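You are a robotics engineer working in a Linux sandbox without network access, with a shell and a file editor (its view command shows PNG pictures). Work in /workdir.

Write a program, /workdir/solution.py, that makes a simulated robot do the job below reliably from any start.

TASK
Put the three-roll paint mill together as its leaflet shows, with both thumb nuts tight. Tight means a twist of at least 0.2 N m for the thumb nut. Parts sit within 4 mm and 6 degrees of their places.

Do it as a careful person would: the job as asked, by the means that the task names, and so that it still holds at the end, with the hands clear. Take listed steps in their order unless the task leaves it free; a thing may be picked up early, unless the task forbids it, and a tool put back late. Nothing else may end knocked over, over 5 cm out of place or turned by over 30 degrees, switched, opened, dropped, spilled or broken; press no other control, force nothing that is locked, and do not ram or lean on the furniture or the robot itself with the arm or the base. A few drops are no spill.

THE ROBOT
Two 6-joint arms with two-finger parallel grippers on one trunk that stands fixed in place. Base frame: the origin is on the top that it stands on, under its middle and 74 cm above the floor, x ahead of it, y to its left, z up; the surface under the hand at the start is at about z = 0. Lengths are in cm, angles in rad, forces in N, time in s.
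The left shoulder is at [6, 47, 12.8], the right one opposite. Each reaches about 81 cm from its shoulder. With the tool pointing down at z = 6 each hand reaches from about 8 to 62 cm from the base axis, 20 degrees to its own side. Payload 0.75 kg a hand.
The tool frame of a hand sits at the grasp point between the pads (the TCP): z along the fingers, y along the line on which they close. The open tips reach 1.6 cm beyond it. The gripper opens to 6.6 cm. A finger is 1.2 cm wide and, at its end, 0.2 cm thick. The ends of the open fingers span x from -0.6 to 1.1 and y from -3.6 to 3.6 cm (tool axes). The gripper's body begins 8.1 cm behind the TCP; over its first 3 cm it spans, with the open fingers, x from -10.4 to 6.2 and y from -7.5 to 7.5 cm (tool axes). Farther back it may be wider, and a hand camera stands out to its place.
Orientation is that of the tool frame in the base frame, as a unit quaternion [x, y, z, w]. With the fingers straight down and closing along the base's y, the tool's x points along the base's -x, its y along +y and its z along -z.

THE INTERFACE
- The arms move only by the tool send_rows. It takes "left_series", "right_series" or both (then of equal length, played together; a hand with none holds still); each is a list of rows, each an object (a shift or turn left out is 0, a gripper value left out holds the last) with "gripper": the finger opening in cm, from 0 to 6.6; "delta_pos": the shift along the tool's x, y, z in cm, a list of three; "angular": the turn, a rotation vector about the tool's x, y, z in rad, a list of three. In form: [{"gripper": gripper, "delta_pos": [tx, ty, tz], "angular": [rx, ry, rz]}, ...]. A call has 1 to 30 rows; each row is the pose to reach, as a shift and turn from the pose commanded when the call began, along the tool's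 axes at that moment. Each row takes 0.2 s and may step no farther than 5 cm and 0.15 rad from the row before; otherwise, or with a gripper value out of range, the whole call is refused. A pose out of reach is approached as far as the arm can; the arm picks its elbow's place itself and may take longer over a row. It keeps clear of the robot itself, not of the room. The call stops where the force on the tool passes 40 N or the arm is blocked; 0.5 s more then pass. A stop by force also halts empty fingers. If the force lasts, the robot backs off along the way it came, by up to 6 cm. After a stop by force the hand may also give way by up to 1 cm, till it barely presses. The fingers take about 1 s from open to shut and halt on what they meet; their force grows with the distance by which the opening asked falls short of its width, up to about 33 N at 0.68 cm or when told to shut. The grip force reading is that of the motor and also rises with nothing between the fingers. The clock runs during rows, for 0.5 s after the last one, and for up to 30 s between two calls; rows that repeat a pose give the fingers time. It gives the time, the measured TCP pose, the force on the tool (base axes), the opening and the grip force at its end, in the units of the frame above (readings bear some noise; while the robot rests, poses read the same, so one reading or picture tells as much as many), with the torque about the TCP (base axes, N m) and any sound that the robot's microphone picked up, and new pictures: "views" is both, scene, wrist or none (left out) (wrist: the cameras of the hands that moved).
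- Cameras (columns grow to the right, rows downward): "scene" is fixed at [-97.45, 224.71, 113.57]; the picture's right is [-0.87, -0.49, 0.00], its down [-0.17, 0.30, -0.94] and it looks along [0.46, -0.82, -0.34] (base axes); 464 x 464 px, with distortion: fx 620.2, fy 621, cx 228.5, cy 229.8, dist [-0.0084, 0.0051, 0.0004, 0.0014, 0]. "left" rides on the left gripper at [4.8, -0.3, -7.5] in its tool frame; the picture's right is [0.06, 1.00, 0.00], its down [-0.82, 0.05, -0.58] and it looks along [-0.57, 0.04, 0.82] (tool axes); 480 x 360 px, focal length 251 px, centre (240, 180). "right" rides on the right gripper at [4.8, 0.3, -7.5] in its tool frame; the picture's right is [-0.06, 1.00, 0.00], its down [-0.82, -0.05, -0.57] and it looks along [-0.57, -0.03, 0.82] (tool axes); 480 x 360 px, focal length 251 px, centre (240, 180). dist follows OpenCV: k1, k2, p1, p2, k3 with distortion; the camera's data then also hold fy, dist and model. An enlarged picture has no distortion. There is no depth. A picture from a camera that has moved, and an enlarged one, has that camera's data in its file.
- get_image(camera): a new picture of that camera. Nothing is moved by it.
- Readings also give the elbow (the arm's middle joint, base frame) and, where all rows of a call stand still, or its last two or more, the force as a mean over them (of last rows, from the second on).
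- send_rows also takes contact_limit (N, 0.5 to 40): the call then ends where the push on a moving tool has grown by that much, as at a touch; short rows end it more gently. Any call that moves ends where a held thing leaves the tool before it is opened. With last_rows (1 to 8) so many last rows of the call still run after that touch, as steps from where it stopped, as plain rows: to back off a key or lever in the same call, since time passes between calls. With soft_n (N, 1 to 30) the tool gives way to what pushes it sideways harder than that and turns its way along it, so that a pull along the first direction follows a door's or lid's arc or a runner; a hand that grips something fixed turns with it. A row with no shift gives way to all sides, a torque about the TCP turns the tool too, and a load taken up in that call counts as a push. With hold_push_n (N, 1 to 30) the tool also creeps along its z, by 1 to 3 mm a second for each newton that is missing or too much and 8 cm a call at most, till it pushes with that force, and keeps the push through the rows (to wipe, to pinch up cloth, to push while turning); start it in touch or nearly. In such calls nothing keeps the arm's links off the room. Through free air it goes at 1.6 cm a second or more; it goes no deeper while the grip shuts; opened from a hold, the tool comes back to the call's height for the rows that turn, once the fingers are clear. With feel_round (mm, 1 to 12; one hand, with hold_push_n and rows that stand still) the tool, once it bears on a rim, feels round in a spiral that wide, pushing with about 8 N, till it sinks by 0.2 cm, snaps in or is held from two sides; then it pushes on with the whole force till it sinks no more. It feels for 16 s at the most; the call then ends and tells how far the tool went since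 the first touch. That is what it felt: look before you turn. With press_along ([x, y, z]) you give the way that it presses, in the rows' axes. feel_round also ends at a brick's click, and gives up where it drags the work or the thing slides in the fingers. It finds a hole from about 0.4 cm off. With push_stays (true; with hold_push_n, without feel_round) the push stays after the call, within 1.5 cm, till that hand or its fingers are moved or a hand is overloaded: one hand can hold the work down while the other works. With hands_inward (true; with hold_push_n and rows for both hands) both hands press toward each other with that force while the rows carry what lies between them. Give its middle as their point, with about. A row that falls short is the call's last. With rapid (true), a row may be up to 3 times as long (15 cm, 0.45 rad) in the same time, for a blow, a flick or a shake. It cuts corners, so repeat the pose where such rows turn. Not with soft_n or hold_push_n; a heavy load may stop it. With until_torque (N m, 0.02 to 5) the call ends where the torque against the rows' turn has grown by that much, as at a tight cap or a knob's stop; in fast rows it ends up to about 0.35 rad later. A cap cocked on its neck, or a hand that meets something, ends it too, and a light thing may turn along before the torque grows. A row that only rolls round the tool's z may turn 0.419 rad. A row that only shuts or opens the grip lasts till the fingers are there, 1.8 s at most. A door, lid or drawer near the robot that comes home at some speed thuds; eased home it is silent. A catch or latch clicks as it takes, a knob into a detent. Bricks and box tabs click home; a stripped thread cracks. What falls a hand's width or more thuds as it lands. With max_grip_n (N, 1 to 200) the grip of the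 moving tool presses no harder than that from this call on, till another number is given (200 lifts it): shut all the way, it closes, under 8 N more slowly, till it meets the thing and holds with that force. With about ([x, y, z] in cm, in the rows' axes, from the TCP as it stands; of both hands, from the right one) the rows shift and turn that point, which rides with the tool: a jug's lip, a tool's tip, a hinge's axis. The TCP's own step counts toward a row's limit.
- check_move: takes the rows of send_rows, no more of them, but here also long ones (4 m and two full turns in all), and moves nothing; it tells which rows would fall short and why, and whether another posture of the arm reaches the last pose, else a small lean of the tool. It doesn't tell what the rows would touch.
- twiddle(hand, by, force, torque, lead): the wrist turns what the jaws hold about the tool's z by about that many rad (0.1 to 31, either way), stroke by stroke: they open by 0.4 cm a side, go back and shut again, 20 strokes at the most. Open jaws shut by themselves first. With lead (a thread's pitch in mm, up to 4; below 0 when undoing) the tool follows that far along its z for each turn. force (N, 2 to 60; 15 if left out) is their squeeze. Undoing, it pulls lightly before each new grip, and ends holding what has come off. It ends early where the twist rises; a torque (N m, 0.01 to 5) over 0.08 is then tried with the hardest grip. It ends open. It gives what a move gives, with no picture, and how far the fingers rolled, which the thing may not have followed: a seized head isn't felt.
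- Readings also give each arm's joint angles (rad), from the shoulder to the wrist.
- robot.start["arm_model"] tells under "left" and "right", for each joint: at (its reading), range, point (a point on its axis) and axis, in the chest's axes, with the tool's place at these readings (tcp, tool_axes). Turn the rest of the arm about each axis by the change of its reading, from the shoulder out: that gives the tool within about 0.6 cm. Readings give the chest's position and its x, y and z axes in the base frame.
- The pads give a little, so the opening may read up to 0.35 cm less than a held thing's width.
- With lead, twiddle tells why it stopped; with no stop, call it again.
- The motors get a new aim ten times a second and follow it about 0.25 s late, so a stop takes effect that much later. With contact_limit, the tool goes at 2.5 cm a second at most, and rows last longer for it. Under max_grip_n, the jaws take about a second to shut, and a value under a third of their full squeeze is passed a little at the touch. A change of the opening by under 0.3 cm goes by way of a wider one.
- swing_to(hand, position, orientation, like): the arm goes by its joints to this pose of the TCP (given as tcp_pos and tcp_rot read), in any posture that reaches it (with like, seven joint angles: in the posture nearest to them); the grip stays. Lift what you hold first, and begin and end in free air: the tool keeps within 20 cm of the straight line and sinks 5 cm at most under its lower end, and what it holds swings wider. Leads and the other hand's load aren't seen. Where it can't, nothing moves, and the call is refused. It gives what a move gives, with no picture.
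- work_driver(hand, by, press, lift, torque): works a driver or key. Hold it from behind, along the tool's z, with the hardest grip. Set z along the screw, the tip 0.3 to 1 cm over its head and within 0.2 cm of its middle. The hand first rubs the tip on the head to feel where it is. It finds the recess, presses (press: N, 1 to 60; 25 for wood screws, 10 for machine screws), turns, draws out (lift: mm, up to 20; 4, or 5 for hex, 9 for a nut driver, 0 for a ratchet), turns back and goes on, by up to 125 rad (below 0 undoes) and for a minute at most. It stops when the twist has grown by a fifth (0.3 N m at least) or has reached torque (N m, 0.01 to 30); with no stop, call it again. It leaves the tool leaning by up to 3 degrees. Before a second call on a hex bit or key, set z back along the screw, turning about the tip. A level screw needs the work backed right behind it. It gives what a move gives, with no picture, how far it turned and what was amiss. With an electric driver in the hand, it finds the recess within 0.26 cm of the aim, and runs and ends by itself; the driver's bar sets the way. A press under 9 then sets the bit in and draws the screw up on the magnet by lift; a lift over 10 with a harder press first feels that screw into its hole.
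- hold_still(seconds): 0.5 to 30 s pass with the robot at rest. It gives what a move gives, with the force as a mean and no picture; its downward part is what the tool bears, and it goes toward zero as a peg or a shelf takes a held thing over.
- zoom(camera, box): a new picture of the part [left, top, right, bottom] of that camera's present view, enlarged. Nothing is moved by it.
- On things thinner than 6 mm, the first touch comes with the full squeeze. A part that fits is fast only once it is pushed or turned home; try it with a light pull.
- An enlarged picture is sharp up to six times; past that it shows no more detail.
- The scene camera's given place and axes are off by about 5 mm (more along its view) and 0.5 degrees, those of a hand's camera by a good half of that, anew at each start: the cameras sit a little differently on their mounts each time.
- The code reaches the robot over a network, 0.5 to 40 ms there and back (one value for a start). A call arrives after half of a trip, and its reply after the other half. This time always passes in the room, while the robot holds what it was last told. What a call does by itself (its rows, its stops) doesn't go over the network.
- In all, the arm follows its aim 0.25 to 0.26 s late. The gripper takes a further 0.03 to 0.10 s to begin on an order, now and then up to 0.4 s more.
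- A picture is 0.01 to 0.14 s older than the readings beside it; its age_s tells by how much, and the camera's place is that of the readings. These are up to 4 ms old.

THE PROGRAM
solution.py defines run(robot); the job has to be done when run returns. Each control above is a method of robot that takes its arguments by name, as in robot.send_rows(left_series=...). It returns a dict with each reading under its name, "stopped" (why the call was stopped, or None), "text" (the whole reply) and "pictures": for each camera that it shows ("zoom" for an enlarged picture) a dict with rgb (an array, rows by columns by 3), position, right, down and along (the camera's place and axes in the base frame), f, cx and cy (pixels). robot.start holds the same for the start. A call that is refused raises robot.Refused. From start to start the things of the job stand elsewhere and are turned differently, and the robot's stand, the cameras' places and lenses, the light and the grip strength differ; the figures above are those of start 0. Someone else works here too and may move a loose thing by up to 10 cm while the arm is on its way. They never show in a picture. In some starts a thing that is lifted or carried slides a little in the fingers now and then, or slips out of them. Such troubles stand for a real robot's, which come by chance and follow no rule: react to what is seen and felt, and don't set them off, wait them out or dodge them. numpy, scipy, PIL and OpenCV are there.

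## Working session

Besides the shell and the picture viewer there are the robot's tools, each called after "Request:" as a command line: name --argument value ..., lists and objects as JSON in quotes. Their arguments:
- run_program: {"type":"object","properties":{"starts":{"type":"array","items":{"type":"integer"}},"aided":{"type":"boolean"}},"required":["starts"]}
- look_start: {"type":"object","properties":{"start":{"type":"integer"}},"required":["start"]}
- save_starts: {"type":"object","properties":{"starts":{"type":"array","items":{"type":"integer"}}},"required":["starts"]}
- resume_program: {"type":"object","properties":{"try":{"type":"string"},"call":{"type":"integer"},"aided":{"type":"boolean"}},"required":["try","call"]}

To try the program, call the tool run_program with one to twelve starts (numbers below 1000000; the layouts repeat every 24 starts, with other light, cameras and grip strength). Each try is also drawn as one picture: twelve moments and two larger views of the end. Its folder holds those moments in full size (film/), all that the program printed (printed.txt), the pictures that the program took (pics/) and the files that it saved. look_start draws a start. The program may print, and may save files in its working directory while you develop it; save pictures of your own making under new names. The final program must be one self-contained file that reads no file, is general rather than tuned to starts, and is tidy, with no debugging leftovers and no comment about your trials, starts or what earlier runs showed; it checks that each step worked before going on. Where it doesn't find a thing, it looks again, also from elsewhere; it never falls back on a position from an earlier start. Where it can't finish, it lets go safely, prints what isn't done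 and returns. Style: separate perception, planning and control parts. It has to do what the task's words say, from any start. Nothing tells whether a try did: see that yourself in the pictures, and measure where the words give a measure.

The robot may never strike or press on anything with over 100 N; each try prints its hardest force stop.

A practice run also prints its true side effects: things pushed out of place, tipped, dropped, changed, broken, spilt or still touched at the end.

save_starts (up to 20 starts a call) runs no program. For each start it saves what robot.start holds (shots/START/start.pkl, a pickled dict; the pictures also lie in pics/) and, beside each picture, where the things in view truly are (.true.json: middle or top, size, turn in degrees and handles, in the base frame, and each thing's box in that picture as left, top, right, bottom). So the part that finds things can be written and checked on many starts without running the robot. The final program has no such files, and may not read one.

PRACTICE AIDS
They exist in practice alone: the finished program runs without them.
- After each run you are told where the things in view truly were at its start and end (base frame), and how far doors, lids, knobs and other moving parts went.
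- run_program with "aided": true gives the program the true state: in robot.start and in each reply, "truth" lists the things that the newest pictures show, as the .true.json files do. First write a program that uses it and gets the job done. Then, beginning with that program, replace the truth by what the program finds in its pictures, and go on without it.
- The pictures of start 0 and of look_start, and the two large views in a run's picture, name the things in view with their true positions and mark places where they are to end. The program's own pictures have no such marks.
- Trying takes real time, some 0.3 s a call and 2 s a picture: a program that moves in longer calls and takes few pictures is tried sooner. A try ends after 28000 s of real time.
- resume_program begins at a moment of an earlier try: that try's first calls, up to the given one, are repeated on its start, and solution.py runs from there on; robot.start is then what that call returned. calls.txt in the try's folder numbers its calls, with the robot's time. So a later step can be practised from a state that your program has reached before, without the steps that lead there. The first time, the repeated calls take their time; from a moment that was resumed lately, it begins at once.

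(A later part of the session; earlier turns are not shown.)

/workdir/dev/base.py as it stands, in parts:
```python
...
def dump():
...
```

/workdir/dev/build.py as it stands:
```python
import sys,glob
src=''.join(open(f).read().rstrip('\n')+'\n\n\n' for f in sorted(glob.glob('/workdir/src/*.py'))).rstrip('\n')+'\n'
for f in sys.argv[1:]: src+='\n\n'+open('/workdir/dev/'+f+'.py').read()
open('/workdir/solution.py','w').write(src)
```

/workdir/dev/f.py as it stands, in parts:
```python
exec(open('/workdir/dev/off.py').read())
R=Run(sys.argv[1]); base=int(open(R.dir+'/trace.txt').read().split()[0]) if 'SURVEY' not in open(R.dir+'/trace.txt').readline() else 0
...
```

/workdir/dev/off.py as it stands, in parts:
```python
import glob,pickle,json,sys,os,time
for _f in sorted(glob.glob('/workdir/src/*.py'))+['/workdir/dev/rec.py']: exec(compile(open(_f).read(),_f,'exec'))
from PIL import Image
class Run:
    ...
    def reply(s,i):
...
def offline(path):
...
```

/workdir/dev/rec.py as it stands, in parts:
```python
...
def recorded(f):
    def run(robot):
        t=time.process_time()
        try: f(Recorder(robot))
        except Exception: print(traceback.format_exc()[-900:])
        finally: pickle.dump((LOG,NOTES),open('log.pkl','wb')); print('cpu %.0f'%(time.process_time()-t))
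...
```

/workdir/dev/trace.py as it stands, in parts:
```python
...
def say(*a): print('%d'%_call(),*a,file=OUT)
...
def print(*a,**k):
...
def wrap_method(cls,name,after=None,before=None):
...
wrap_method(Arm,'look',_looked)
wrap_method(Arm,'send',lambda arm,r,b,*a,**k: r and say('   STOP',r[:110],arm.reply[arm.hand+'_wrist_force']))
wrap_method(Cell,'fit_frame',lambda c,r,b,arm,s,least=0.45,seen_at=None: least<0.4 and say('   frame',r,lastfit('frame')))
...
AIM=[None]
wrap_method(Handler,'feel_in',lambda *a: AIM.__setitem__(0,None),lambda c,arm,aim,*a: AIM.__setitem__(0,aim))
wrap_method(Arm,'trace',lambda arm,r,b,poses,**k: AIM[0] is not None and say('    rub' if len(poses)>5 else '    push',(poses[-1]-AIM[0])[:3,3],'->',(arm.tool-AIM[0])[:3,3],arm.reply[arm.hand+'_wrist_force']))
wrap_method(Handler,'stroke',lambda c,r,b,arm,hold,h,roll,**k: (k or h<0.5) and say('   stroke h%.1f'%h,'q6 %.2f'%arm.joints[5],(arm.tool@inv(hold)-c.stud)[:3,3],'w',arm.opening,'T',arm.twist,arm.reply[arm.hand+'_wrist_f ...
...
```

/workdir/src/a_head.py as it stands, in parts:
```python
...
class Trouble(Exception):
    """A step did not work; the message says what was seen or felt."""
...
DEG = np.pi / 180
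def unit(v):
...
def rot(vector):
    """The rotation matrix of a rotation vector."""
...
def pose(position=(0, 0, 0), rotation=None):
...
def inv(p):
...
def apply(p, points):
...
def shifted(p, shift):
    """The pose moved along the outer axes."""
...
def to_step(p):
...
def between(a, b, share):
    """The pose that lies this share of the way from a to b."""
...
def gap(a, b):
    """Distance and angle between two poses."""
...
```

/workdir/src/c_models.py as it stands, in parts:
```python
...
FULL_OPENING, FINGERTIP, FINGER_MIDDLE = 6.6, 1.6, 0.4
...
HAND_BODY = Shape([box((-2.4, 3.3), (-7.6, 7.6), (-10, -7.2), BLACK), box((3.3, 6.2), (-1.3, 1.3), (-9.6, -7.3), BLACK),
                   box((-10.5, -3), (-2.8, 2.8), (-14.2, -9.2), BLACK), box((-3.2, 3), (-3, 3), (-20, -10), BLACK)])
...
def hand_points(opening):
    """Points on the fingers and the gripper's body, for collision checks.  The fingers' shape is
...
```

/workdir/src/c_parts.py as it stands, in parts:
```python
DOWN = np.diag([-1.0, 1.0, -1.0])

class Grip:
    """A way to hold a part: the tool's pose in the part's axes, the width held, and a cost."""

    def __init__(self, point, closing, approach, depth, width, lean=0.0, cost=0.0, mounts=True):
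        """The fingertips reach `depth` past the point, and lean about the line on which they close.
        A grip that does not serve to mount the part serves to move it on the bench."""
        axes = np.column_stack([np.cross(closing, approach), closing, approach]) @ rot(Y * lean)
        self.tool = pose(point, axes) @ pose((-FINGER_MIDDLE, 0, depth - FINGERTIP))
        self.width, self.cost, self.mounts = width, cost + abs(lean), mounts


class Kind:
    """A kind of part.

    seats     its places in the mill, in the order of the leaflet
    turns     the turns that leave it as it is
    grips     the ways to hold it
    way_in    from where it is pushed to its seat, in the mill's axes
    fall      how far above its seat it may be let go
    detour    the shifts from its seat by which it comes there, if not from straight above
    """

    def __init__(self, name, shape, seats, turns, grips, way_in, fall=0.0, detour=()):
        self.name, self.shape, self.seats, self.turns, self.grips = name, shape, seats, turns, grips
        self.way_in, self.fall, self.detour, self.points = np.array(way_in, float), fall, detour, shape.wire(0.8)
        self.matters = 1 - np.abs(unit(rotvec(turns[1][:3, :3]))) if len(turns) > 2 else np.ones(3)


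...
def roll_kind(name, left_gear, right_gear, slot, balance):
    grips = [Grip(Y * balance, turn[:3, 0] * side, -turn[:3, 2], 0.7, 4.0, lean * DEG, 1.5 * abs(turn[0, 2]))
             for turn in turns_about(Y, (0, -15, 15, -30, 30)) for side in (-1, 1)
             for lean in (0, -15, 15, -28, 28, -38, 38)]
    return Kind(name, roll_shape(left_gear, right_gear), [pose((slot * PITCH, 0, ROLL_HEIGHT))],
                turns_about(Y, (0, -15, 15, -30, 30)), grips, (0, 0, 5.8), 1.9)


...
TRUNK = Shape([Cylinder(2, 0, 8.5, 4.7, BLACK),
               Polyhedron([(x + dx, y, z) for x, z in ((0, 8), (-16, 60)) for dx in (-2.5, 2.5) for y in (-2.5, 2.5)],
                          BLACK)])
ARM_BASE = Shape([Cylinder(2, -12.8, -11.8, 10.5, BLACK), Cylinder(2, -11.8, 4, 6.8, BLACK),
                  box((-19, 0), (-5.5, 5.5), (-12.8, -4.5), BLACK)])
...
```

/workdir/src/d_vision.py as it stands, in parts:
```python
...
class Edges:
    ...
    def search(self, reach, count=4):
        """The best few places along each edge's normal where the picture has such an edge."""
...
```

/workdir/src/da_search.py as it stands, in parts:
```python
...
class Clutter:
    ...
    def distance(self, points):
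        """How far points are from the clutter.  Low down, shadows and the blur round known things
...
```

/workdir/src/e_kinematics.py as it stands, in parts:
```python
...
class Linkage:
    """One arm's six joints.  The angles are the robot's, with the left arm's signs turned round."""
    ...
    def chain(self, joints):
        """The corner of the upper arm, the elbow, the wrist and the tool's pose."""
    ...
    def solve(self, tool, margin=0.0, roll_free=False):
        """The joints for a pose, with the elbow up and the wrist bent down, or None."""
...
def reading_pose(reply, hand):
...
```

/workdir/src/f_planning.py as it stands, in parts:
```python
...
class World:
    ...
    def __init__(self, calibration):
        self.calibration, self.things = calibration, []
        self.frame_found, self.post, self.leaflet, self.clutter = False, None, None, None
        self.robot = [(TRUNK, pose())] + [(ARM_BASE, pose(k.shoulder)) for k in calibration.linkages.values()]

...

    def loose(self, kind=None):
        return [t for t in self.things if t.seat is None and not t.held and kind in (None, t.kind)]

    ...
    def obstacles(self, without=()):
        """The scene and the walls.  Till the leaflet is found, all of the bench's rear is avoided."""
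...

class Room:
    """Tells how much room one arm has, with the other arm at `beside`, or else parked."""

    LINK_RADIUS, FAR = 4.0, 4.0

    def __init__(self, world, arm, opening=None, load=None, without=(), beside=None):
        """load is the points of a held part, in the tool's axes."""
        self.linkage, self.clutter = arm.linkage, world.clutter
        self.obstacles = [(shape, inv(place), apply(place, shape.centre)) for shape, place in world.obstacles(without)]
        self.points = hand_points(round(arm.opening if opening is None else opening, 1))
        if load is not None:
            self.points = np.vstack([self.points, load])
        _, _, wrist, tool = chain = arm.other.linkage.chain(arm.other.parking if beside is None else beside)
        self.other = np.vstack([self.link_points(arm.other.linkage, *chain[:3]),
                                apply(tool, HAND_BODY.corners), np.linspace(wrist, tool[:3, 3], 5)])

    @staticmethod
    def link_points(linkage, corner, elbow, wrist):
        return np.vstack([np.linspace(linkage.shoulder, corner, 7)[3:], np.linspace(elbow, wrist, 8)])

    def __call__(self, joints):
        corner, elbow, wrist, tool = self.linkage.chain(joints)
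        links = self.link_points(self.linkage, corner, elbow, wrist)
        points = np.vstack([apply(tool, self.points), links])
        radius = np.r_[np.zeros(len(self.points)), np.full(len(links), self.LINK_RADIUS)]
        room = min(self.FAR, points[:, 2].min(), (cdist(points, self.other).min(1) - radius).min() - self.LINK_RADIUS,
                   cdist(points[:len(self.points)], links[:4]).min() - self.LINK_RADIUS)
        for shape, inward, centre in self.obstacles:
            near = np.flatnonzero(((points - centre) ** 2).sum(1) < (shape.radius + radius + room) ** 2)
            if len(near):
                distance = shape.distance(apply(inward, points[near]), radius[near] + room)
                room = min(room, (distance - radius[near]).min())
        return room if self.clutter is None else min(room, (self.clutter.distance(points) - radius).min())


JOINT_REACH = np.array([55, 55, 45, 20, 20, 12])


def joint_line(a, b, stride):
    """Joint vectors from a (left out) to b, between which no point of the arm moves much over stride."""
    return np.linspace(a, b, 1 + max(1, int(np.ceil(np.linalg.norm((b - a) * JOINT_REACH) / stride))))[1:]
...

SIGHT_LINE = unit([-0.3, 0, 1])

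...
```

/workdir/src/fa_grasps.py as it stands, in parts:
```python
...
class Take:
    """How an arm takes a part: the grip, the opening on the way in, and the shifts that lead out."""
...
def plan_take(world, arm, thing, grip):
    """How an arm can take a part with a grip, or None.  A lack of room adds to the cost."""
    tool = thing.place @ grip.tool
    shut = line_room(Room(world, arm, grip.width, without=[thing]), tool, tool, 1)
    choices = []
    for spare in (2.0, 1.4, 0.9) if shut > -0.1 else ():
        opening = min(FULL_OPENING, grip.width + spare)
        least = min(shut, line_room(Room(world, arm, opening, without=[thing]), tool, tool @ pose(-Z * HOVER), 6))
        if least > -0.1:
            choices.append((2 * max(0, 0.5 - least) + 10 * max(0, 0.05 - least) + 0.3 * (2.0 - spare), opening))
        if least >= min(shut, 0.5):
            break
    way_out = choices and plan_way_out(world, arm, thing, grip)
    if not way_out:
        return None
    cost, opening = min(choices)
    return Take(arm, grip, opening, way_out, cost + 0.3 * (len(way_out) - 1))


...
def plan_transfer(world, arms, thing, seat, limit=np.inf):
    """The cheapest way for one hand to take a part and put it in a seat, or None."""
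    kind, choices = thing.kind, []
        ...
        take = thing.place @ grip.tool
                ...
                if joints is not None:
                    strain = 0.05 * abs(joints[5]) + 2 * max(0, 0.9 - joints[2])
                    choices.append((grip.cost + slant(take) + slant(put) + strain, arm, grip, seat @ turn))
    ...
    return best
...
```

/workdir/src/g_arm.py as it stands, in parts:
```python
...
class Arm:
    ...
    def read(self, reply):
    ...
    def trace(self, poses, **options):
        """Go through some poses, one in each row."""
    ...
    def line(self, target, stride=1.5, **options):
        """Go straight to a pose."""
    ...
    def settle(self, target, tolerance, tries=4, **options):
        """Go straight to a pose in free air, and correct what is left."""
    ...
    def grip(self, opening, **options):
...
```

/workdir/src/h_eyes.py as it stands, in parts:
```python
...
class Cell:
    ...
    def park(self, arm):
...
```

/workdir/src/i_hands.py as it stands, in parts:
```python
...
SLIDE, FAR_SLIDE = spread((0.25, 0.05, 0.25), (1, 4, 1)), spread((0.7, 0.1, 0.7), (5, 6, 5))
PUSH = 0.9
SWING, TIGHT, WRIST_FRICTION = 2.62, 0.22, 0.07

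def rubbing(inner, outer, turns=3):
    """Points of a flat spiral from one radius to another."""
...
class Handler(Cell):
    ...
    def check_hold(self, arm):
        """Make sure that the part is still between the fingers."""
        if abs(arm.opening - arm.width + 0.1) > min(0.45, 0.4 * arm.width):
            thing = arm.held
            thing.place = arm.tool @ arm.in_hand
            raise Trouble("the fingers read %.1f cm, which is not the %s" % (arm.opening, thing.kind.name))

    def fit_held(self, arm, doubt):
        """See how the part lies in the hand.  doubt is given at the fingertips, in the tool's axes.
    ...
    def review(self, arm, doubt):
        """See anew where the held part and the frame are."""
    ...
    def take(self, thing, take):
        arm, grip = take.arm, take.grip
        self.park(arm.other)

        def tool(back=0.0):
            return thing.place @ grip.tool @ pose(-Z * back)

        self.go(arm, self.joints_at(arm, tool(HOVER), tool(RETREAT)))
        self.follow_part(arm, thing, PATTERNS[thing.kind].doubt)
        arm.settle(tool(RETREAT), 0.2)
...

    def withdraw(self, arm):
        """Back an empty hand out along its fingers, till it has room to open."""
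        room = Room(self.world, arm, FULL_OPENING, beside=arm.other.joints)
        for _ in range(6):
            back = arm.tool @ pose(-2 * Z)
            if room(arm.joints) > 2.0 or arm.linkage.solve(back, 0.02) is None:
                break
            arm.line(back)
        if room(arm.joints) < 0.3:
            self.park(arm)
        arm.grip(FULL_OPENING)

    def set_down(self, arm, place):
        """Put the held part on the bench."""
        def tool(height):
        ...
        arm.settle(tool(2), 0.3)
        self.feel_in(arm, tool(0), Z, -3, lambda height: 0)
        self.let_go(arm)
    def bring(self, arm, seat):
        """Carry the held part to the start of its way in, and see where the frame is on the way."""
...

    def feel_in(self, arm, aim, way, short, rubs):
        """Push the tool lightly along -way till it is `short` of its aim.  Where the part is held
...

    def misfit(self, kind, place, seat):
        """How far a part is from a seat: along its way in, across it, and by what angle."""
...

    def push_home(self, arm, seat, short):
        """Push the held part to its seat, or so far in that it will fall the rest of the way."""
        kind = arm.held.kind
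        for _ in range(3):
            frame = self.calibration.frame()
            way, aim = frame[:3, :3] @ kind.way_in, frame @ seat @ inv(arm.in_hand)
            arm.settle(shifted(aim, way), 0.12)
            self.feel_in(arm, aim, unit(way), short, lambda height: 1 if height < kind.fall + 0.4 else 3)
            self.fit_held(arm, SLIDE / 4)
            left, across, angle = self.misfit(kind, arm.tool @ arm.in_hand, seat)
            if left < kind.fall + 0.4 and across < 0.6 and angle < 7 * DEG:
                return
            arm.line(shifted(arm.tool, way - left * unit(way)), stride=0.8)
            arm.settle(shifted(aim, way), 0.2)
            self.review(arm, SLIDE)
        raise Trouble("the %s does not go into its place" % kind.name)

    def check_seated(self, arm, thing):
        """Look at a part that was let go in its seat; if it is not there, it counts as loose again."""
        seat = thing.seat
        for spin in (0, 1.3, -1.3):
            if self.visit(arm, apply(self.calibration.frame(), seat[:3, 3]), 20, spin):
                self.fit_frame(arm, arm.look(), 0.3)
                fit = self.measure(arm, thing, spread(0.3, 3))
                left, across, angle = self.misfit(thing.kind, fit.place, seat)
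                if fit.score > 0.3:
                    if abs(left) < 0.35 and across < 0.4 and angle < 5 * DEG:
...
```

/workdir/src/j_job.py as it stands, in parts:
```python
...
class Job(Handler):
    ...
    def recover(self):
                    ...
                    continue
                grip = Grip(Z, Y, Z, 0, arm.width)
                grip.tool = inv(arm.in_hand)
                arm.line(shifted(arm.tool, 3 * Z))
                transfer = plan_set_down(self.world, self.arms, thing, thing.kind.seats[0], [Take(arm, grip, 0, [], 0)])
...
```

View /workdir/runs/031_start9/film/11_1169s.png

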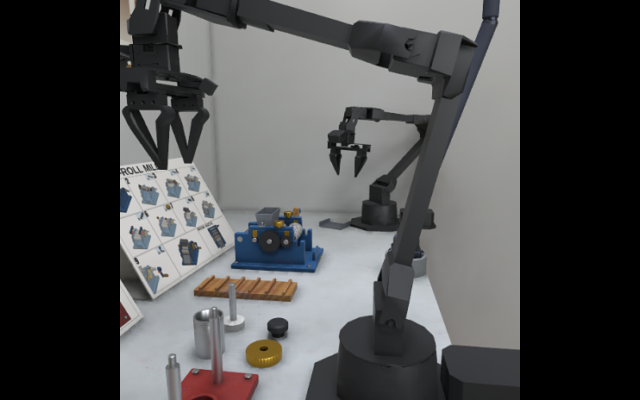

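```bash
cd /workdir; grep -n "SURVEY" runs/031_start9/trace.txt | cut -c1-50,250-420; grep -A62 "TAKE two-gear" runs/031_start2/trace.txt | cut -c1-150 | head -75
```

```text
1:66 SURVEY [('crank', [33.0, -34.0, 5.0]), ('two-2.0]), ('thumb', [17.0, -1.0, 1.0]), ('thumb', [24.0, -33.0, 1.0])] [32.94 -3.85  0.  ]
74 TAKE two-gear roll right slant 3 at [ 0.   0.4 -0.7] open 6.0 cost 0.0 out [[0.0, 0.0, 5.0]]
80    measure s0.70 n370 d[-0.17 -0.14 -0.12] [ 1.1 -0.   0.3] a0.54 [19.16  6.72  2.18] y96 true [18.5, 6.6, 2.3] y95 t3
86    measure s0.73 n373 d[-0.07  0.1   0.04] [-0.4 -0.  -0.1] a0.27 [19.24  6.64  2.23] y96 true [18.5, 6.6, 2.3] y95 t3
95    held s0.60 n149 d[-0.03  0.29 -0.17] [ 0.2 -0.  -0. ] w 3.94 [19.19  6.08  5.83] y96 true [18.5, 6.2, 6.0] y95 t5
95  SEAT short 0.0
99    held s0.64 n144 d[ 0.   -0.06 -0.21] [-2.2 -0.   0.1] w 3.94 [ 34.17 -14.12  21.04] y-88 true [33.2, -14.3, 20.9] y-90 t5
99    frame True s0.70 n159 d[-0.06  0.    0.11] [0.1 0.  0.1]
103    held s0.64 n143 d[ 0.   -0.03  0.  ] [ 0.2 -0.   0. ] w 3.94 [ 34.29 -13.88  12.83] y-88 true [33.3, -13.9, 12.9] y-90 t6
103    frame True s0.95 n191 d[ 0.06 -0.04 -0.06] [-0.   0.1 -0.1]
105     push [0.   0.   4.88] -> [0.12 0.08 5.07] [1.7, 0.0, -1.0]
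106     push [0.   0.   4.17] -> [0.09 0.12 4.53] [-1.5, -2.4, 1.4]
107     push [0.   0.   3.63] -> [0.02 0.16 4.21] [1.9, 2.6, 8.4]
108     push [0.   0.   3.31] -> [0.05 0.2  4.23] [-2.9, -2.5, 8.8]
110     rub [-0.05 -0.2   3.23] -> [ 0.01 -0.3   3.27] [1.7, 0.5, -6.0]
111     push [ 0.01 -0.3   2.37] -> [ 0.11 -0.23  2.6 ] [0.6, -1.6, 0.1]
112     push [ 0.01 -0.3   1.7 ] -> [ 0.04 -0.17  2.18] [-0.9, -0.7, 3.4]
113     push [ 0.01 -0.3   1.28] -> [ 0.07 -0.14  1.83] [-2.4, -1.2, 5.1]
114     push [ 0.01 -0.3   0.93] -> [ 0.07 -0.12  1.36] [-1.0, 2.0, 2.0]
115     push [ 0.01 -0.3   0.46] -> [ 0.09 -0.1   0.97] [-0.3, 0.9, 7.9]
116     push [ 0.01 -0.3   0.07] -> [ 0.09 -0.1   0.97] [-3.1, -0.6, 12.1]
118     rub [-0.07 -0.51 -0.03] -> [ 0.1  -0.17  0.97] [1.5, 2.6, -0.4]
119    held s0.84 n146 d[ 0.01 -0.01  0.  ] [ 5.8 -0.  -0. ] w 3.94 [ 34.44 -13.9    8.12] y-88 true [33.4, -14.0, 8.1] y-90 t10
119    misfit left 0.96 across 0.20 angle 7.0
122    held s0.63 n154 d[-0.   -0.01  0.01] [ 0.2  0.  -0. ] w 3.94 [ 34.34 -13.87  13.08] y-88 true [33.4, -14.0, 13.1] y-90 t9
122    frame True s0.95 n181 d[ 0.01  0.02 -0.01] [ 0.  0. -0.]
124     push [0.   0.   4.96] -> [0.21 0.1  5.06] [0.6, 1.5, -1.2]
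125     push [0.   0.   4.16] -> [0.06 0.21 4.5 ] [1.0, 0.1, -1.1]
126     push [0.  0.  3.6] -> [0.05 0.2  4.23] [-1.3, 0.9, 6.7]
127     push [0.   0.   3.33] -> [0.04 0.18 4.23] [0.9, 2.3, 10.0]
129     rub [-0.04 -0.18  3.23] -> [0.09 0.05 4.22] [2.8, 3.9, 1.5]
131     rub [-0.13 -0.24  3.12] -> [-0.1  -0.19  3.37] [2.5, 1.3, -4.9]
132     push [-0.1  -0.19  2.47] -> [ 0.06 -0.05  2.77] [0.0, 0.2, -0.8]
133     push [-0.1  -0.19  1.87] -> [ 0.08 -0.1   2.16] [0.1, 0.3, -1.2]
134     push [-0.1  -0.19  1.26] -> [ 0.06 -0.12  1.61] [-0.4, -1.7, -0.5]
135     push [-0.1  -0.19  0.71] -> [ 0.01 -0.11  1.18] [1.0, -1.4, 3.8]
136     push [-0.1  -0.19  0.28] -> [ 0.03 -0.15  0.98] [-0.5, -2.0, 8.6]
138     rub [-0.23 -0.24 -0.02] -> [ 0.02 -0.16  0.94] [1.4, 0.2, 2.5]
139    held s0.84 n161 d[ 0.   -0.01  0.02] [ 6.3 -0.   0. ] w 3.94 [ 34.35 -13.9    8.11] y-88 true [33.4, -14.0, 8.1] y-90 t10
139    misfit left 0.95 across 0.16 angle 6.9
144    frame True s0.74 n481 d[-0.03  0.03  0.01] [ 0.1 -0.   0.1]
146    measure s0.59 n377 d[0.   0.09 0.87] [ 3.2 -0.1 -0.6] a0.70 [ 34.31 -13.67   8.03] y-89 true [33.4, -14.0, 8.1] y-90 t10
146    misfit left 0.87 across 0.09 angle 3.2
148    frame True s0.67 n488 d[ 0.05 -0.06  0.05] [-0.1 -0.  -0. ]
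150    measure s0.45 n396 d[0.03 0.38 0.8 ] [-0.9 -0.1  0.4] a0.51 [ 34.34 -13.37   7.96] y-88 true [33.4, -14.0, 8.1] y-90 t10
150    misfit left 0.80 across 0.38 angle 1.0
153    frame True s0.73 n497 d[-0.03  0.03 -0.04] [-0.  -0.1  0.1]
155    measure s0.71 n430 d[-0.01 -0.01  0.91] [ 8.5 -0.1  0.3] a0.67 [ 34.3  -13.75   8.07] y-88 true [33.4, -14.0, 8.1] y-90 t10
155    misfit left 0.91 across 0.01 angle 8.6
155 >>> Trouble: the two-gear roll does not sit in its place
163   refind two-gear roll True m0.50 [ 34.34 -13.83   8.14] y-88 moved 0.1 true [33.4, -14.0, 8.1] y-90 t10
163 TAKE two-gear roll right slant 5 at [ 0.   0.4 -0.7] open 6.0 cost 0.0 out [[0.0, 0.0, 8.0]]
166    measure s0.87 n325 d[ 0.04 -0.11 -0.04] [ 1.3  0.  -0.2] a0.35 [ 34.39 -13.93   8.09] y-88 true [33.4, -14.0, 8.1] y-90 t10
169    measure s0.86 n345 d[0.02 0.02 0.08] [ 0.5 -0.   0. ] a0.06 [ 34.41 -13.93   8.17] y-88 true [33.4, -14.0, 8.1] y-90 t10
177    held s0.64 n147 d[-0.03 -0.03 -0.04] [-0.  -0.1 -0.3] w 3.94 [ 34.12 -14.13  15.54] y-88 true [33.1, -14.2, 15.5] y-90 t9
177  SEAT short 0.0
179    held s0.67 n148 d[ 0.    0.21 -0.07] [-1.5 -0.  -0. ] w 3.94 [ 34.36 -13.49  20.98] y-88 true [33.5, -13.8, 21.1] y-90 t7
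179    frame True s0.65 n166 d[-0.1  -0.03 -0.04] [-0.1  0.1  0.1]
184    held s0.67 n147 d[ 0.   -0.17  0.05] [1.3 0.  0. ] w 3.94 [ 34.2  -13.96  12.95] y-88 true [33.1, -14.1, 12.9] y-89 t7
184    frame True s0.93 n186 d[0.16 0.03 0.06] [ 0.1 -0.1 -0.1]
186     push [0.   0.   4.87] -> [0.05 0.28 4.98] [-2.8, -1.7, -1.8]
187     push [0.   0.   4.08] -> [0.16 0.07 4.36] [1.4, 1.5, 3.6]
188     push [0.   0.   3.46] -> [0.21 0.12 4.22] [1.0, 0.5, 10.3]
190     rub [-0.21 -0.12  3.22] -> [-0.03 -0.22  3.26] [1.3, 0.5, -5.8]
191     push [-0.03 -0.22  2.36] -> [ 0.05 -0.14  2.67] [-0.8, -3.3, 1.7]
192     push [-0.03 -0.22  1.77] -> [ 0.02 -0.11  2.11] [-2.7, -1.2, 0.7]
193     push [-0.03 -0.22  1.21] -> [ 0.08 -0.16  1.31] [0.1, 0.9, 1.7]
194     push [-0.03 -0.22  0.41] -> [ 0.1  -0.14  0.95] [-1.2, -1.1, 8.0]
195     push [-0.03 -0.22  0.05] -> [ 0.09 -0.15  0.94] [-1.9, -2.7, 11.9]
197     rub [-0.16 -0.29 -0.06] -> [ 0.04 -0.14  0.88] [1.3, 1.0, 4.6]
198    held s0.82 n148 d[ 0.   -0.05  0.01] [6.5 0.  0.1] w 3.94 [ 34.34 -13.94   8.05] y-88 true [33.4, -14.0, 8.1] y-90 t10
198    misfit left 0.89 across 0.19 angle 6.9
203    frame True s0.75 n485 d[-0.07 -0.   -0.07] [-0.   0.1 -0.1]
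205    measure s0.55 n385 d[0.04 0.12 0.84] [ 2.1 -0.1 -0.6] a0.65 [ 34.33 -13.63   8.  ] y-89 true [33.4, -14.0, 8.1] y-90 t10
205    misfit left 0.84 across 0.13 angle 2.2
207    frame True s0.69 n488 d[ 0.03 -0.03  0.01] [-0.1 -0.   0. ]
```

```bash
cd /workdir; cat > dev/x_guard.py <<'E'
def run(robot):
    c=Job(robot); out=[]
    rng=np.random.default_rng(1)
    for arm in (c.right,):
        c.park(c.left); c.park(arm)
        for opening in (6.6,):
            arm.grip(opening)
            origin=inv(reading_pose(arm.reply,arm.hand))
            for k in range(330):
                trunk=k%3==2
                centre=np.zeros(3) if trunk else arm.linkage.shoulder*[1,1,0]
                az=rng.uniform(-1.0,0.9) if trunk else rng.uniform(-0.5,1.3)
                out_=rot(Z*az)[:,0]; z=rng.choice([1.8,2.5,4,8,12,18])
                axes=rot(Z*az)@rot(np.array([rng.normal()*0.2,rng.normal()*0.25,0]))@rot(Z*rng.uniform(-2.4,2.4))@DOWN
                poses=[pose(centre+out_*r+Z*z,axes) for r in (np.linspace(26,5,29) if trunk else np.linspace(29,11,29))]
                poses=[p for p in poses if arm.linkage.solve(p,0.03) is not None]
                if len(poses)<5: continue
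                poses=[shifted(poses[0],Z*(20-z))]+poses
                rows=[to_step(origin@p) for p in poses]
                try: r=robot.check_move(**{arm.hand+'_series':[{'delta_pos':s[:3].tolist(),'angular':s[3:].tolist()} for s in rows]})
                except robot.Refused as e: print('refused',e); continue
                out.append((arm.hand,trunk,poses,r['text']))
                if k<3: print(r['text'][:600])
    pickle.dump((out,{k:v for k,v in robot.start.items() if k!='pictures'}),open('guard.pkl','wb'))
E
python3 dev/build.py rec x_guard
```

```text
(no output)
```

Request:
run_program --starts '[0]' --aided true

```text
start 0: the program ran to its end; ended at 11 s after 329 calls; force stops 0; side effects: none; picture: runs/032_start0/film.png
truly, at the start (base frame, cm): two-gear roll middle [34.9, 17.5, 3.4], turned -90.0 degrees; brass-gear roll middle [16.3, 6.5, 2.3], turned -59.0 degrees; black-gear roll middle [20.3, 23.2, 2.0], turned -116.0 degrees; bearing comb middle [14.8, -24.5, 1.9], turned -96.0 degrees; bearing comb middle [46.4, -25.5, 1.9], turned -5.0 degrees; steel hopper middle [33.6, -22.6, 2.0], turned -108.0 degrees; steel apron chute middle [45.0, -43.0, 0.9], turned 86.0 degrees; roll mill crank middle [33.4, -34.0, 5.1], turned 90.0 degrees; thumb nut middle [49.7, -2.7, 0.8], turned 137.0 degrees; thumb nut middle [25.7, -23.3, 0.8], turned 88.0 degrees; piston middle [32.4, 32.5, 4.1], turned -90.0 degrees; palm knob middle [23.9, 34.0, 1.2], turned 90.0 degrees; steel barrel middle [33.4, 40.5, 3.1], turned -90.0 degrees; leaflet middle [64.8, -10.5, 13.3], turned -90.0 degrees; brass screw cap middle [24.4, 41.0, 0.8], turned 90.0 degrees
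truly, at the end (base frame, cm): two-gear roll middle [34.9, 17.5, 3.4], turned -90.0 degrees; brass-gear roll middle [16.3, 6.5, 2.3], turned -59.0 degrees; black-gear roll middle [20.3, 23.2, 2.0], turned -116.0 degrees; bearing comb middle [14.8, -24.5, 1.9], turned -96.0 degrees; bearing comb middle [46.4, -25.5, 1.9], turned -5.0 degrees; steel hopper middle [33.6, -22.6, 2.0], turned -108.0 degrees; steel apron chute middle [45.0, -43.0, 0.9], turned 86.0 degrees; roll mill crank middle [33.4, -34.0, 5.1], turned 90.0 degrees; thumb nut middle [49.7, -2.7, 0.8], turned 137.0 degrees; steel barrel middle [33.4, 40.5, 3.1], turned -90.0 degrees; brass screw cap middle [24.4, 41.0, 0.8], turned 90.0 degrees; piston middle [32.4, 32.5, 4.1], turned -90.0 degrees; palm knob middle [23.9, 34.0, 1.2], turned 90.0 degrees; leaflet middle [59.8, 53.0, 13.3], turned -90.0 degrees; brass nozzle middle [23.9, 69.2, 2.9], turned -90.0 degrees; tube socket middle [40.9, 72.0, 2.1], turned -90.0 degrees
every row is in reach
every row is in reach
right hand would fall short: row 29, 30 (row 29: the arm would meet the robot's body; short by 0.7 cm and 0.0 rad; no clear posture reaches the last pose from here; it does with the tool turned by [-0.105, 0.244, -0.035] rad about the base axes)
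```

```bash
cd /workdir; cat > /tmp/a.py <<'E'
exec(open('/workdir/dev/off.py').read())
import re
out,start=pickle.load(open('runs/032_start0/guard.pkl','rb'))
L=Linkage(start,'right'); pts=hand_points(6.6)
data=[]
for hand,trunk,poses,text in out:
    m=re.search(r'short: row ([\d, ]+)',text)
    rows=[int(v) for v in m.group(1).replace(',',' ').split()] if m else []
    why=re.search(r'\(row \d+: ([^;]*);',text)
    first=rows[0]-1 if rows else len(poses)
    data.append((trunk,poses,first,why and why.group(1)))
import collections
print(collections.Counter((d[0],d[3]) for d in data))
def parts(p):
    q=L.solve(p); corner,elbow,wrist,tool=L.chain(q); P=apply(tool,pts)
    return q,[min(ARM_BASE.distance(P-L.shoulder,20).min(),20), TRUNK.distance(P,20).min(), cdist(P,np.linspace(L.shoulder,corner,20)).min()]
for trunk in (False,True):
    rows=[]
    for t,poses,first,why in data:
        if t==trunk and 0<first<len(poses):
            q,d=parts(poses[first]); rows.append((d[1] if t else d[0],d[2],q[2],q[4],q[5],poses[first][2,3],np.hypot(*(poses[first][:2,3]-(0 if t else L.shoulder[:2])))))
    rows=np.array(sorted(rows,reverse=True)); print(len(rows)); print(rows[:14]); print(rows[-6:]); print(np.percentile(rows[:,0],[10,50,90]))
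    ok=[parts(poses[min(first,len(poses))-1])[1][1 if t else 0] for t,poses,first,why in data if t==trunk and first>1]; print('last ok',np.percentile(ok,[0,10,50,90]))
pickle.dump(data,open('/tmp/guard.pkl','wb'))
E
python3 /tmp/a.py
```

```text
Counter({(False, "the arm would meet the robot's body"): 147, (False, None): 65, (True, "the arm would meet the robot's body"): 36, (True, 'the arm is stretched'): 29, (True, 'joint 5 at its end (1 is at the shoulder)'): 18, (True, 'joint 6 at its end (1 is at the shoulder)'): 15, (True, None): 9, (False, 'joint 6 at its end (1 is at the shoulder)'): 6, (True, 'joint 5, 6 at its end (1 is at the shoulder)'): 1})
150
[[ 6.69 14.59  2.71  0.28 -2.54  2.5  29.  ]
 [ 4.48 11.86  2.37  1.47 -0.64  8.   14.86]
 [ 3.61 11.49  2.41  1.36  1.75  4.   14.21]
 [ 3.3  11.43  2.77  0.42 -1.84  1.8  21.29]
 [ 3.28 11.19  2.81  0.4   1.16  2.5  21.29]
 [ 3.22 10.72  2.7   0.64 -1.46  1.8  19.36]
 [ 3.06 10.26  2.73  0.67 -1.56  1.8  19.36]
 [ 3.05 10.7   2.78  0.5  -1.79  2.5  20.64]
 [ 2.99 10.31  2.51  1.23 -1.47  4.   14.21]
 [ 2.98 10.43  2.69  0.8  -2.63  2.5  19.36]
 [ 2.97 10.37  2.73  0.67 -1.58  1.8  19.36]
 [ 2.91 10.05  2.73  0.63 -1.48  2.5  19.36]
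 [ 2.9  10.98  2.82  0.52  2.02  1.8  21.29]
 [ 2.89 10.    2.76  0.67  2.51  4.   20.64]]
[[-1.7   5.29  2.75  1.18 -0.41  8.   12.29]
 [-2.2   4.76  2.81  0.85 -1.3   8.   16.14]
 [-2.51  4.59  2.76  1.18  0.07  8.   11.64]
 [-2.53  4.27  2.7   1.54 -3.02 12.   11.  ]
 [-2.84  3.79  2.84  1.08  0.16  8.   12.29]
 [-2.88  3.84  2.84  1.3   1.28  8.   12.29]]
[-0.81  1.51  2.81]
last ok [-3.   -1.06  1.63  3.13]
37
[[ 1.37 24.58  2.01  0.87 -3.02  8.   10.25]
 [-0.29 31.68  1.75  0.97  0.68  2.5   7.25]
 [-0.38 32.68  1.54  1.11  1.84  1.8   6.5 ]
 [-0.46 32.83  1.67  0.94  1.79  1.8   8.75]
 [-0.57 30.96  1.9   0.95  1.34  1.8   7.25]
 [-0.69 32.23  1.7   0.93  2.05  1.8  10.25]
 [-0.71 28.75  1.76  1.17  2.48  4.   11.75]
 [-0.8  28.68  1.89  0.73  2.42  2.5   8.  ]
 [-0.97 31.35  1.69  1.25  0.6   8.    8.75]
 [-1.02 24.42  1.19  1.76  2.82 18.    8.  ]
 [-1.03 32.15  1.75  0.88  1.26  4.    8.75]
 [-1.07 24.54  1.1   1.88  2.52 12.    5.75]
 [-1.08 31.41  1.76  1.03  1.03  2.5   8.  ]
 [-1.09 32.92  1.55  1.03  0.26  4.   10.25]]
[[-1.54 31.37  1.92  0.64 -0.2   8.    6.5 ]
 [-1.71 32.05  1.33  1.44  0.35  1.8  11.75]
 [-1.75 32.27  1.64  1.15  1.89  2.5  11.  ]
 [-1.78 28.41  1.3   1.31  2.87 18.    6.5 ]
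 [-1.92 24.55  1.16  1.75  2.95 18.    5.  ]
 [-2.08 27.56  1.32  1.74  1.1  12.    8.75]]
[-1.72 -1.14 -0.53]
last ok [-1.6  -1.34 -0.68  0.78]
```

```bash
cd /workdir; cat > /tmp/a.py <<'E'
exec(open('/workdir/dev/off.py').read())
out,start=pickle.load(open('runs/032_start0/guard.pkl','rb')); data=pickle.load(open('/tmp/guard.pkl','rb'))
L=Linkage(start,'right'); pts=hand_points(6.6)
bad=[(poses[first]) for t,poses,first,why in data if not t and why and 'body' in why and 0<first<len(poses)]
def cyl(P,H): 
    r=np.hypot(*(P[:,:2]-L.shoulder[:2]).T); return np.hypot(r,np.maximum(P[:,2]-H,0)).min()
for H in (0,2,4,5,6,8,10,13):
    for name,sub in (('all',pts),('fingers',pts[pts[:,2]>-7.3]),('body',pts[pts[:,2]<=-7.3])):
        d=np.array([cyl(apply(p,sub),H) for p in bad]); print(H,name,np.percentile(d,[5,25,50,75,95,100]),end=' | ')
    print()
# tcp radius at boundary by height
for z in (1.8,2.5,4,8,12,18):
    r=[np.hypot(*(p[:2,3]-L.shoulder[:2])) for p in bad if abs(p[2,3]-z)<0.01]; print(z,len(r),np.percentile(r,[0,25,50,75,100]) if r else '')
E
python3 /tmp/a.py
```

```text
0 all [11.2  12.11 12.6  13.   13.5  13.86] | 0 fingers [11.27 12.15 12.63 13.12 13.73 15.76] | 0 body [12.4  13.68 14.83 16.56 18.86 21.82] | 
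2 all [10.23 11.26 11.61 12.04 12.42 12.81] | 2 fingers [10.53 11.4  11.74 12.19 12.66 14.68] | 2 body [10.78 12.28 13.42 15.02 17.31 20.33] | 
4 all [ 9.33 10.41 10.85 11.21 11.75 12.07] | 4 fingers [ 9.94 10.58 11.03 11.4  11.89 13.81] | 4 body [ 9.34 11.17 12.15 13.41 15.71 18.94] | 
5 all [ 8.67  9.97 10.48 10.88 11.38 11.75] | 5 fingers [ 9.56 10.23 10.72 11.13 11.66 13.46] | 5 body [ 8.74 10.67 11.58 12.82 15.03 18.28] | 
6 all [ 8.06  9.51 10.12 10.64 11.08 11.49] | 6 fingers [ 9.1   9.89 10.43 10.85 11.42 13.18] | 6 body [ 8.14 10.21 11.06 12.23 14.37 17.66] | 
8 all [ 7.19  8.81  9.6  10.2  10.75 11.31] | 8 fingers [ 8.25  9.28 10.03 10.46 11.21 12.84] | 8 body [ 7.43  9.46 10.25 11.45 13.05 16.52] | 
10 all [ 6.35  8.28  9.18  9.86 10.62 11.31] | 10 fingers [ 7.65  9.03  9.68 10.26 11.21 12.78] | 10 body [ 6.35  8.57  9.65 10.76 12.17 15.56] | 
13 all [ 5.79  7.76  8.94  9.78 10.45 11.31] | 13 fingers [ 6.92  8.59  9.55 10.16 11.21 12.78] | 13 body [ 5.79  8.02  9.37 10.1  11.59 14.52] | 
1.8 28 [11.   15.98 16.79 19.36 21.29]
2.5 36 [11.64 15.34 16.79 18.88 22.57]
4 40 [11.64 14.21 15.5  16.95 21.93]
8 43 [11.64 13.57 14.21 14.86 18.71]
12 0 
18 0 
```

```bash
cd /workdir; cp -r src /tmp/src_031; python3 - <<'E'
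import re
def sub(f,a,b,n=1):
    s=open(f).read(); assert s.count(a)>=1,(f,a); open(f,'w').write(s.replace(a,b) if n==0 else s.replace(a,b,n))
# ---- Grip as container
s=open('src/c_parts.py').read()
old=s[s.index('class Grip:'):s.index('class Kind:')]
new='''class Grip:
    """A way to hold a part: the tool's pose in the part's axes, the width held, and a cost.
    A grip that does not serve to mount the part serves to move it on the bench."""

    def __init__(self, tool, width, cost=0.0, mounts=True):
        self.tool, self.width, self.cost, self.mounts = tool, width, cost, mounts


def pinch(point, closing, approach, depth, width, lean=0.0, cost=0.0, mounts=True):
    """A grip in which the fingertips reach `depth` past a point, and lean about the line on which they close."""
    axes = np.column_stack([np.cross(closing, approach), closing, approach]) @ rot(Y * lean)
    return Grip(pose(point, axes) @ pose((-FINGER_MIDDLE, 0, depth - FINGERTIP)), width, cost + abs(lean), mounts)


'''
s=s.replace(old,new); head,tail=s.split('class Kind:'); tail=tail.replace('Grip(','pinch(').replace('grips, (0, 0, 5.8), 1.9)','grips, (0, 0, 6.2), 1.9)')
open('src/c_parts.py','w').write(head+'class Kind:'+tail)

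# ---- Room and routes
s=open('src/f_planning.py').read()
old=s[s.index('class Room:'):s.index('SIGHT_LINE =')]
new='''class Room:
    """Tells how much room one arm has, with the other arm at `beside`, or else parked."""

    LINK_RADII = np.array([4.0, 4.0, 4.5, 6.0] + [4.0] * 8)
    FOOT_GUARD = 13.0  # the robot lets no hand come nearer than this to the foot of an arm
    FAR = 4.0

    def __init__(self, world, arm, opening=None, load=None, without=(), beside=None):
        """load is the points of a held part, in the tool's axes."""
        self.linkage, self.clutter = arm.linkage, world.clutter
        self.obstacles = [(shape, inv(place), apply(place, shape.centre)) for shape, place in world.obstacles(without)]
        self.hand = hand_points(round(arm.opening if opening is None else opening, 1))
        self.points = self.hand if load is None else np.vstack([self.hand, load])
        self.feet = np.array([[*one.linkage.shoulder[:2], 2.0] for one in (arm, arm.other)])
        _, _, wrist, tool = chain = arm.other.linkage.chain(arm.other.parking if beside is None else beside)
        self.other = np.vstack([self.link_points(arm.other.linkage, *chain[:3]),
                                apply(tool, HAND_BODY.corners), np.linspace(wrist, tool[:3, 3], 5)])

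    @staticmethod
    def link_points(linkage, corner, elbow, wrist):
        return np.vstack([np.linspace(linkage.shoulder, corner, 7)[3:], np.linspace(elbow, wrist, 8)])

    def __call__(self, joints):
        corner, elbow, wrist, tool = self.linkage.chain(joints)
        links, carried = self.link_points(self.linkage, corner, elbow, wrist), apply(tool, self.points)
        room = min(cdist(carried, links[:4]).min() - self.LINK_RADII[0],
                   cdist(carried[:len(self.hand)], self.feet).min() - self.FOOT_GUARD)
        return min(room, self.around(np.vstack([carried, links]), np.r_[np.zeros(len(carried)), self.LINK_RADII]))

    def of_hand(self, tool):
        return self.around(apply(tool, self.points), np.zeros(len(self.points)))

    def around(self, points, radius):
        """The room round some balls."""
        room = min(self.FAR, points[:, 2].min(), (cdist(points, self.other).min(1) - radius).min() - self.LINK_RADII[0])
        for shape, inward, centre in self.obstacles:
            near = np.flatnonzero(((points - centre) ** 2).sum(1) < (shape.radius + radius + room) ** 2)
            if len(near):
                distance = shape.distance(apply(inward, points[near]), radius[near] + room)
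                room = min(room, (distance - radius[near]).min())
        return room if self.clutter is None else min(room, (self.clutter.distance(points) - radius).min())


JOINT_REACH = np.array([55, 55, 45, 20, 20, 12])


def joint_distance(a, b):
    """About how far a point of the arm moves at most between two joint vectors."""
    return np.linalg.norm((b - a) * JOINT_REACH, axis=-1)


def joint_line(a, b, stride):
    """Joint vectors from a (left out) to b, a stride apart at most."""
    return np.linspace(a, b, 1 + max(1, int(np.ceil(joint_distance(a, b) / stride))))[1:]


def grow_trees(start, goal, allowed, draws):
    """A path of allowed joint vectors, from two trees that grow toward the draws and each other, or None."""
    def grow(tree, aim, most):
        path = min(tree, key=lambda path: joint_distance(path[-1], aim))
        for joints in joint_line(path[-1], aim, 1.5)[:most]:
            if not allowed(joints):
                break
            path = path + [joints]
        tree.append(path)
        return path

    trees = [[start]], [[goal]]
    for turn, draw in enumerate(draws):
        first = grow(trees[turn % 2], draw, 10)
        second = grow(trees[1 - turn % 2], first[-1], None)
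        if joint_distance(first[-1], second[-1]) < 1e-6:
            return second + first[::-1] if turn % 2 else first + second[::-1]
    return None


def plan_route(room, start, goal):
    """Waypoints from start to goal in joint space, with as wide a berth as can be found, or None."""
    ends, random = [(q, room(q) - 0.2) for q in (start, goal)], np.random.default_rng(0)

    def allowed(joints):
        needed = min([margin] + [least + 0.12 * margin * joint_distance(joints, end) for end, least in ends])
        return room(joints) > needed

    def draws(count):
        yield goal
        for scatter in np.linspace(0.15, 0.9, count):
            joints = start + random.uniform(-0.1, 1.1) * (goal - start)
            joints += scatter * random.normal(size=6) * [0.5, 0.5, 0.7, 0.3, 0.7, 0.5]
            if joints[4] > 0 and room.linkage.solve(room.linkage.tool(joints), 0.05) is not None:
                yield joints

    for margin, count in ((2.0, 200), (1.0, 300), (0.4, 600)):
        path, route = grow_trees(start, goal, allowed, draws(count)), [start]
        while path:
            k = next((k for k in range(len(path) - 1, 0, -3) if all(map(allowed, joint_line(route[-1], path[k], 1.5)))), 0)
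            route, path = route + [path[k]], path[k + 1:]
        if len(route) > 1:
            return route[1:]
    return None


'''
s=s.replace(old,new)
s=s.replace('''        self.frame_found, self.post, self.leaflet, self.clutter = False, None, None, None
''','''        self.frame_found, self.post, self.leaflet, self.clutter, self.tries = False, None, None, None, []
''')
s=s.replace('''    def loose(self''','''    def tried(self, arm, tool):
        """How often an arm has tried to take or put a part with its tool about there."""
        return sum(other is arm and np.less(gap(tool, place), (2.0, 0.3)).all() for other, place in self.tries)

    def loose(self''')
open('src/f_planning.py','w').write(s)

sub('src/fa_grasps.py','return Take(arm, grip, opening, way_out, cost + 0.3 * (len(way_out) - 1))','return Take(arm, grip, opening, way_out, cost + 0.3 * (len(way_out) - 1) + world.tried(arm, tool))')
sub('src/fa_grasps.py','strain = 0.05 * abs(joints[5]) + 2 * max(0, 0.9 - joints[2])','strain = 0.05 * abs(joints[5]) + 2 * max(0, 0.9 - joints[2]) + 0.5 * world.tried(arm, put)')

# ---- hands
s=open('src/i_hands.py').read()
s=s.replace('PUSH = 0.9\n','PUSH = 0.55\n')
s=s.replace("if abs(arm.opening - arm.width + 0.1) > min(0.45, 0.4 * arm.width):","if not max(0.1, arm.width - 0.55) < arm.opening < arm.width + 0.35:")
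s=s.replace('''        self.park(arm.other)

        def tool(back=0.0):
            return thing.place @ grip.tool @ pose(-Z * back)

''','''        self.park(arm.other)

        def tool(back=0.0):
            return thing.place @ grip.tool @ pose(-Z * back)

        self.world.tries.append((arm, tool()))
''')
old=s[s.index('    def withdraw('):s.index('    def set_down(')]
new='''    def withdraw(self, arm):
        """Back an empty hand out along its fingers, till it has room to open."""
        room, wide = self.room(arm), Room(self.world, arm, FULL_OPENING, beside=arm.other.joints)
        for _ in range(6):
            back = arm.tool @ pose(-2 * Z)
            joints = arm.linkage.solve(back, 0.02)
            if wide.of_hand(arm.tool) > 2.0 or joints is None or room(joints) < min(-0.3, room(arm.joints) - 0.3):
                break
            arm.line(back)
        if wide.of_hand(arm.tool) < 0.3:
            self.park(arm)
        arm.grip(FULL_OPENING)

'''
s=s.replace(old,new)
s=s.replace("self.feel_in(arm, tool(0), Z, -3, lambda height: 0)","self.feel_in(arm, place, Z, -3, lambda height: 0, 0.9)")
old=s[s.index('    def feel_in('):s.index('    def misfit(')]
new='''    def feel_in(self, arm, aim, way, short, rubs, push=PUSH):
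        """Push the held part lightly along -way till it is `short` of its aim.  Where it is held up,
        rub it round in widening circles, as often as `rubs` allows for the height that is left."""
        across = np.array([X, np.cross(way, X)]) if abs(way[2]) > 0.5 else np.array([Z, np.cross(way, Z)])

        def offset():
            shift = (arm.tool @ arm.in_hand - aim)[:3, 3]
            return shift @ way, across @ shift

        height, spot, bias, stalls = offset()[0], np.zeros(2), np.zeros(2), 0
        while height > short + 0.1 and stalls <= rubs(height):
            sink = max(height - push - 0.08 * stalls, short - (0.2 if short else push))
            rub = rubbing(0.15 * stalls, 0.15 * stalls + 0.25) if stalls else []
            path = [shifted(aim, (spot + bias + shift) @ across + sink * way) @ inv(arm.in_hand) for shift in (*rub, 0)]
            arm.trace([between(arm.tool, path[0], 0.5)] + path, pressing=True)
            before, (height, aside) = height, offset()
            if np.linalg.norm(aside) > 1.1:
                return
            if stalls and before - height > 0.3 * push:
                self.fit_held(arm, SLIDE / 4)
                (height, spot), bias, stalls = offset(), np.zeros(2), 0
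            else:
                stalls += before - height < 0.2 * push or stalls > 0
                bias = (bias + 0.6 * (spot - aside)).clip(-0.35 - 0.15 * stalls, 0.35 + 0.15 * stalls)

'''
s=s.replace(old,new)
old=s[s.index('    def push_home('):s.index('    def check_seated(')]
new='''    def push_home(self, arm, seat, short):
        """Push the held part to its seat, or so far in that it will fall the rest of the way."""
        kind = arm.held.kind

        def rubs(height):
            return 0 if height < 0.3 else 1 if height < kind.fall + 0.4 else 3

        for _ in range(3):
            frame = self.calibration.frame()
            way, aim = frame[:3, :3] @ kind.way_in, frame @ seat
            arm.settle(shifted(aim, way) @ inv(arm.in_hand), 0.12)
            for _ in range(2):
                self.feel_in(arm, aim, unit(way), short, rubs)
                self.fit_held(arm, SLIDE / 4)
                left, across, angle = self.misfit(kind, arm.tool @ arm.in_hand, seat)
                if angle < 4 * DEG:
                    break
                arm.line(shifted(aim, (left + 0.3) * unit(way)) @ inv(arm.in_hand))
            if left < kind.fall + 0.4 and across < 0.6 and angle < 6 * DEG:
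                return
            arm.line(shifted(arm.tool, way - left * unit(way)), stride=0.8)
            arm.settle(shifted(aim, way) @ inv(arm.in_hand), 0.2)
            self.review(arm, SLIDE)
        raise Trouble("the %s does not go into its place" % kind.name)

'''
s=s.replace(old,new)
s=s.replace('''        thing = arm.held
        self.bring(arm, transfer.seat)
''','''        thing = arm.held
        self.world.tries.append((arm, self.calibration.frame() @ transfer.seat @ transfer.take.grip.tool))
        self.bring(arm, transfer.seat)
''')
open('src/i_hands.py','w').write(s)
sub('src/j_job.py','''                grip = Grip(Z, Y, Z, 0, arm.width)
                grip.tool = inv(arm.in_hand)
''','''                grip = Grip(inv(arm.in_hand), arm.width)
''')
sub('dev/trace.py',"(poses[-1]-AIM[0])[:3,3],'->',(arm.tool-AIM[0])[:3,3]","(poses[-1]@arm.in_hand-AIM[0])[:3,3],'->',(arm.tool@arm.in_hand-AIM[0])[:3,3]")
sub('dev/trace.py',"wrap_method(Arm,'send',lambda arm,r,b,*a,**k: r and say('   STOP',r[:110],arm.reply[arm.hand+'_wrist_force']))",
'''def _sent(arm,r,b,*a,**k):
    if r: say('   STOP',r[:160],arm.reply[arm.hand+'_wrist_force'])
    for key,v in arm.reply.items():
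        if key not in START[0] and key not in ('truth','pictures') and 'allow a turn' not in key and 'mean' not in key: say('   NOTE',key[:80],str(v)[:90])
wrap_method(Arm,'send',_sent)''')
sub('dev/rec.py',"traceback.format_exc()[-900:]","traceback.format_exc()[-330:]); open('error.txt','w').write(traceback.format_exc()")
E
cat > /tmp/a.py <<'E'
exec(open('/workdir/dev/off.py').read())
R=Run('031_start0'); c=offline('031_start0/ck6'); w=c.world
print(len(R.log)); os.system("tail -12 runs/031_start0/trace.txt | cut -c1-220")
E
python3 /tmp/a.py; ls runs/031_start0
```

```text
calls.txt
ck0.pkl
ck0c.pkl
ck1.pkl
ck2.pkl
ck3.pkl
ck4.pkl
ck5.pkl
film
film.png
log.pkl
pics
printed.txt
solution.py
trace.txtTraceback (most recent call last):
  File "/tmp/a.py", line 2, in <module>
    R=Run('031_start0'); c=offline('031_start0/ck6'); w=c.world
                           ~~~~~~~^^^^^^^^^^^^^^^^^^
  File "<string>", line 43, in offline
FileNotFoundError: [Errno 2] No such file or directory: '/workdir/runs/031_start0/ck6.pkl'
```

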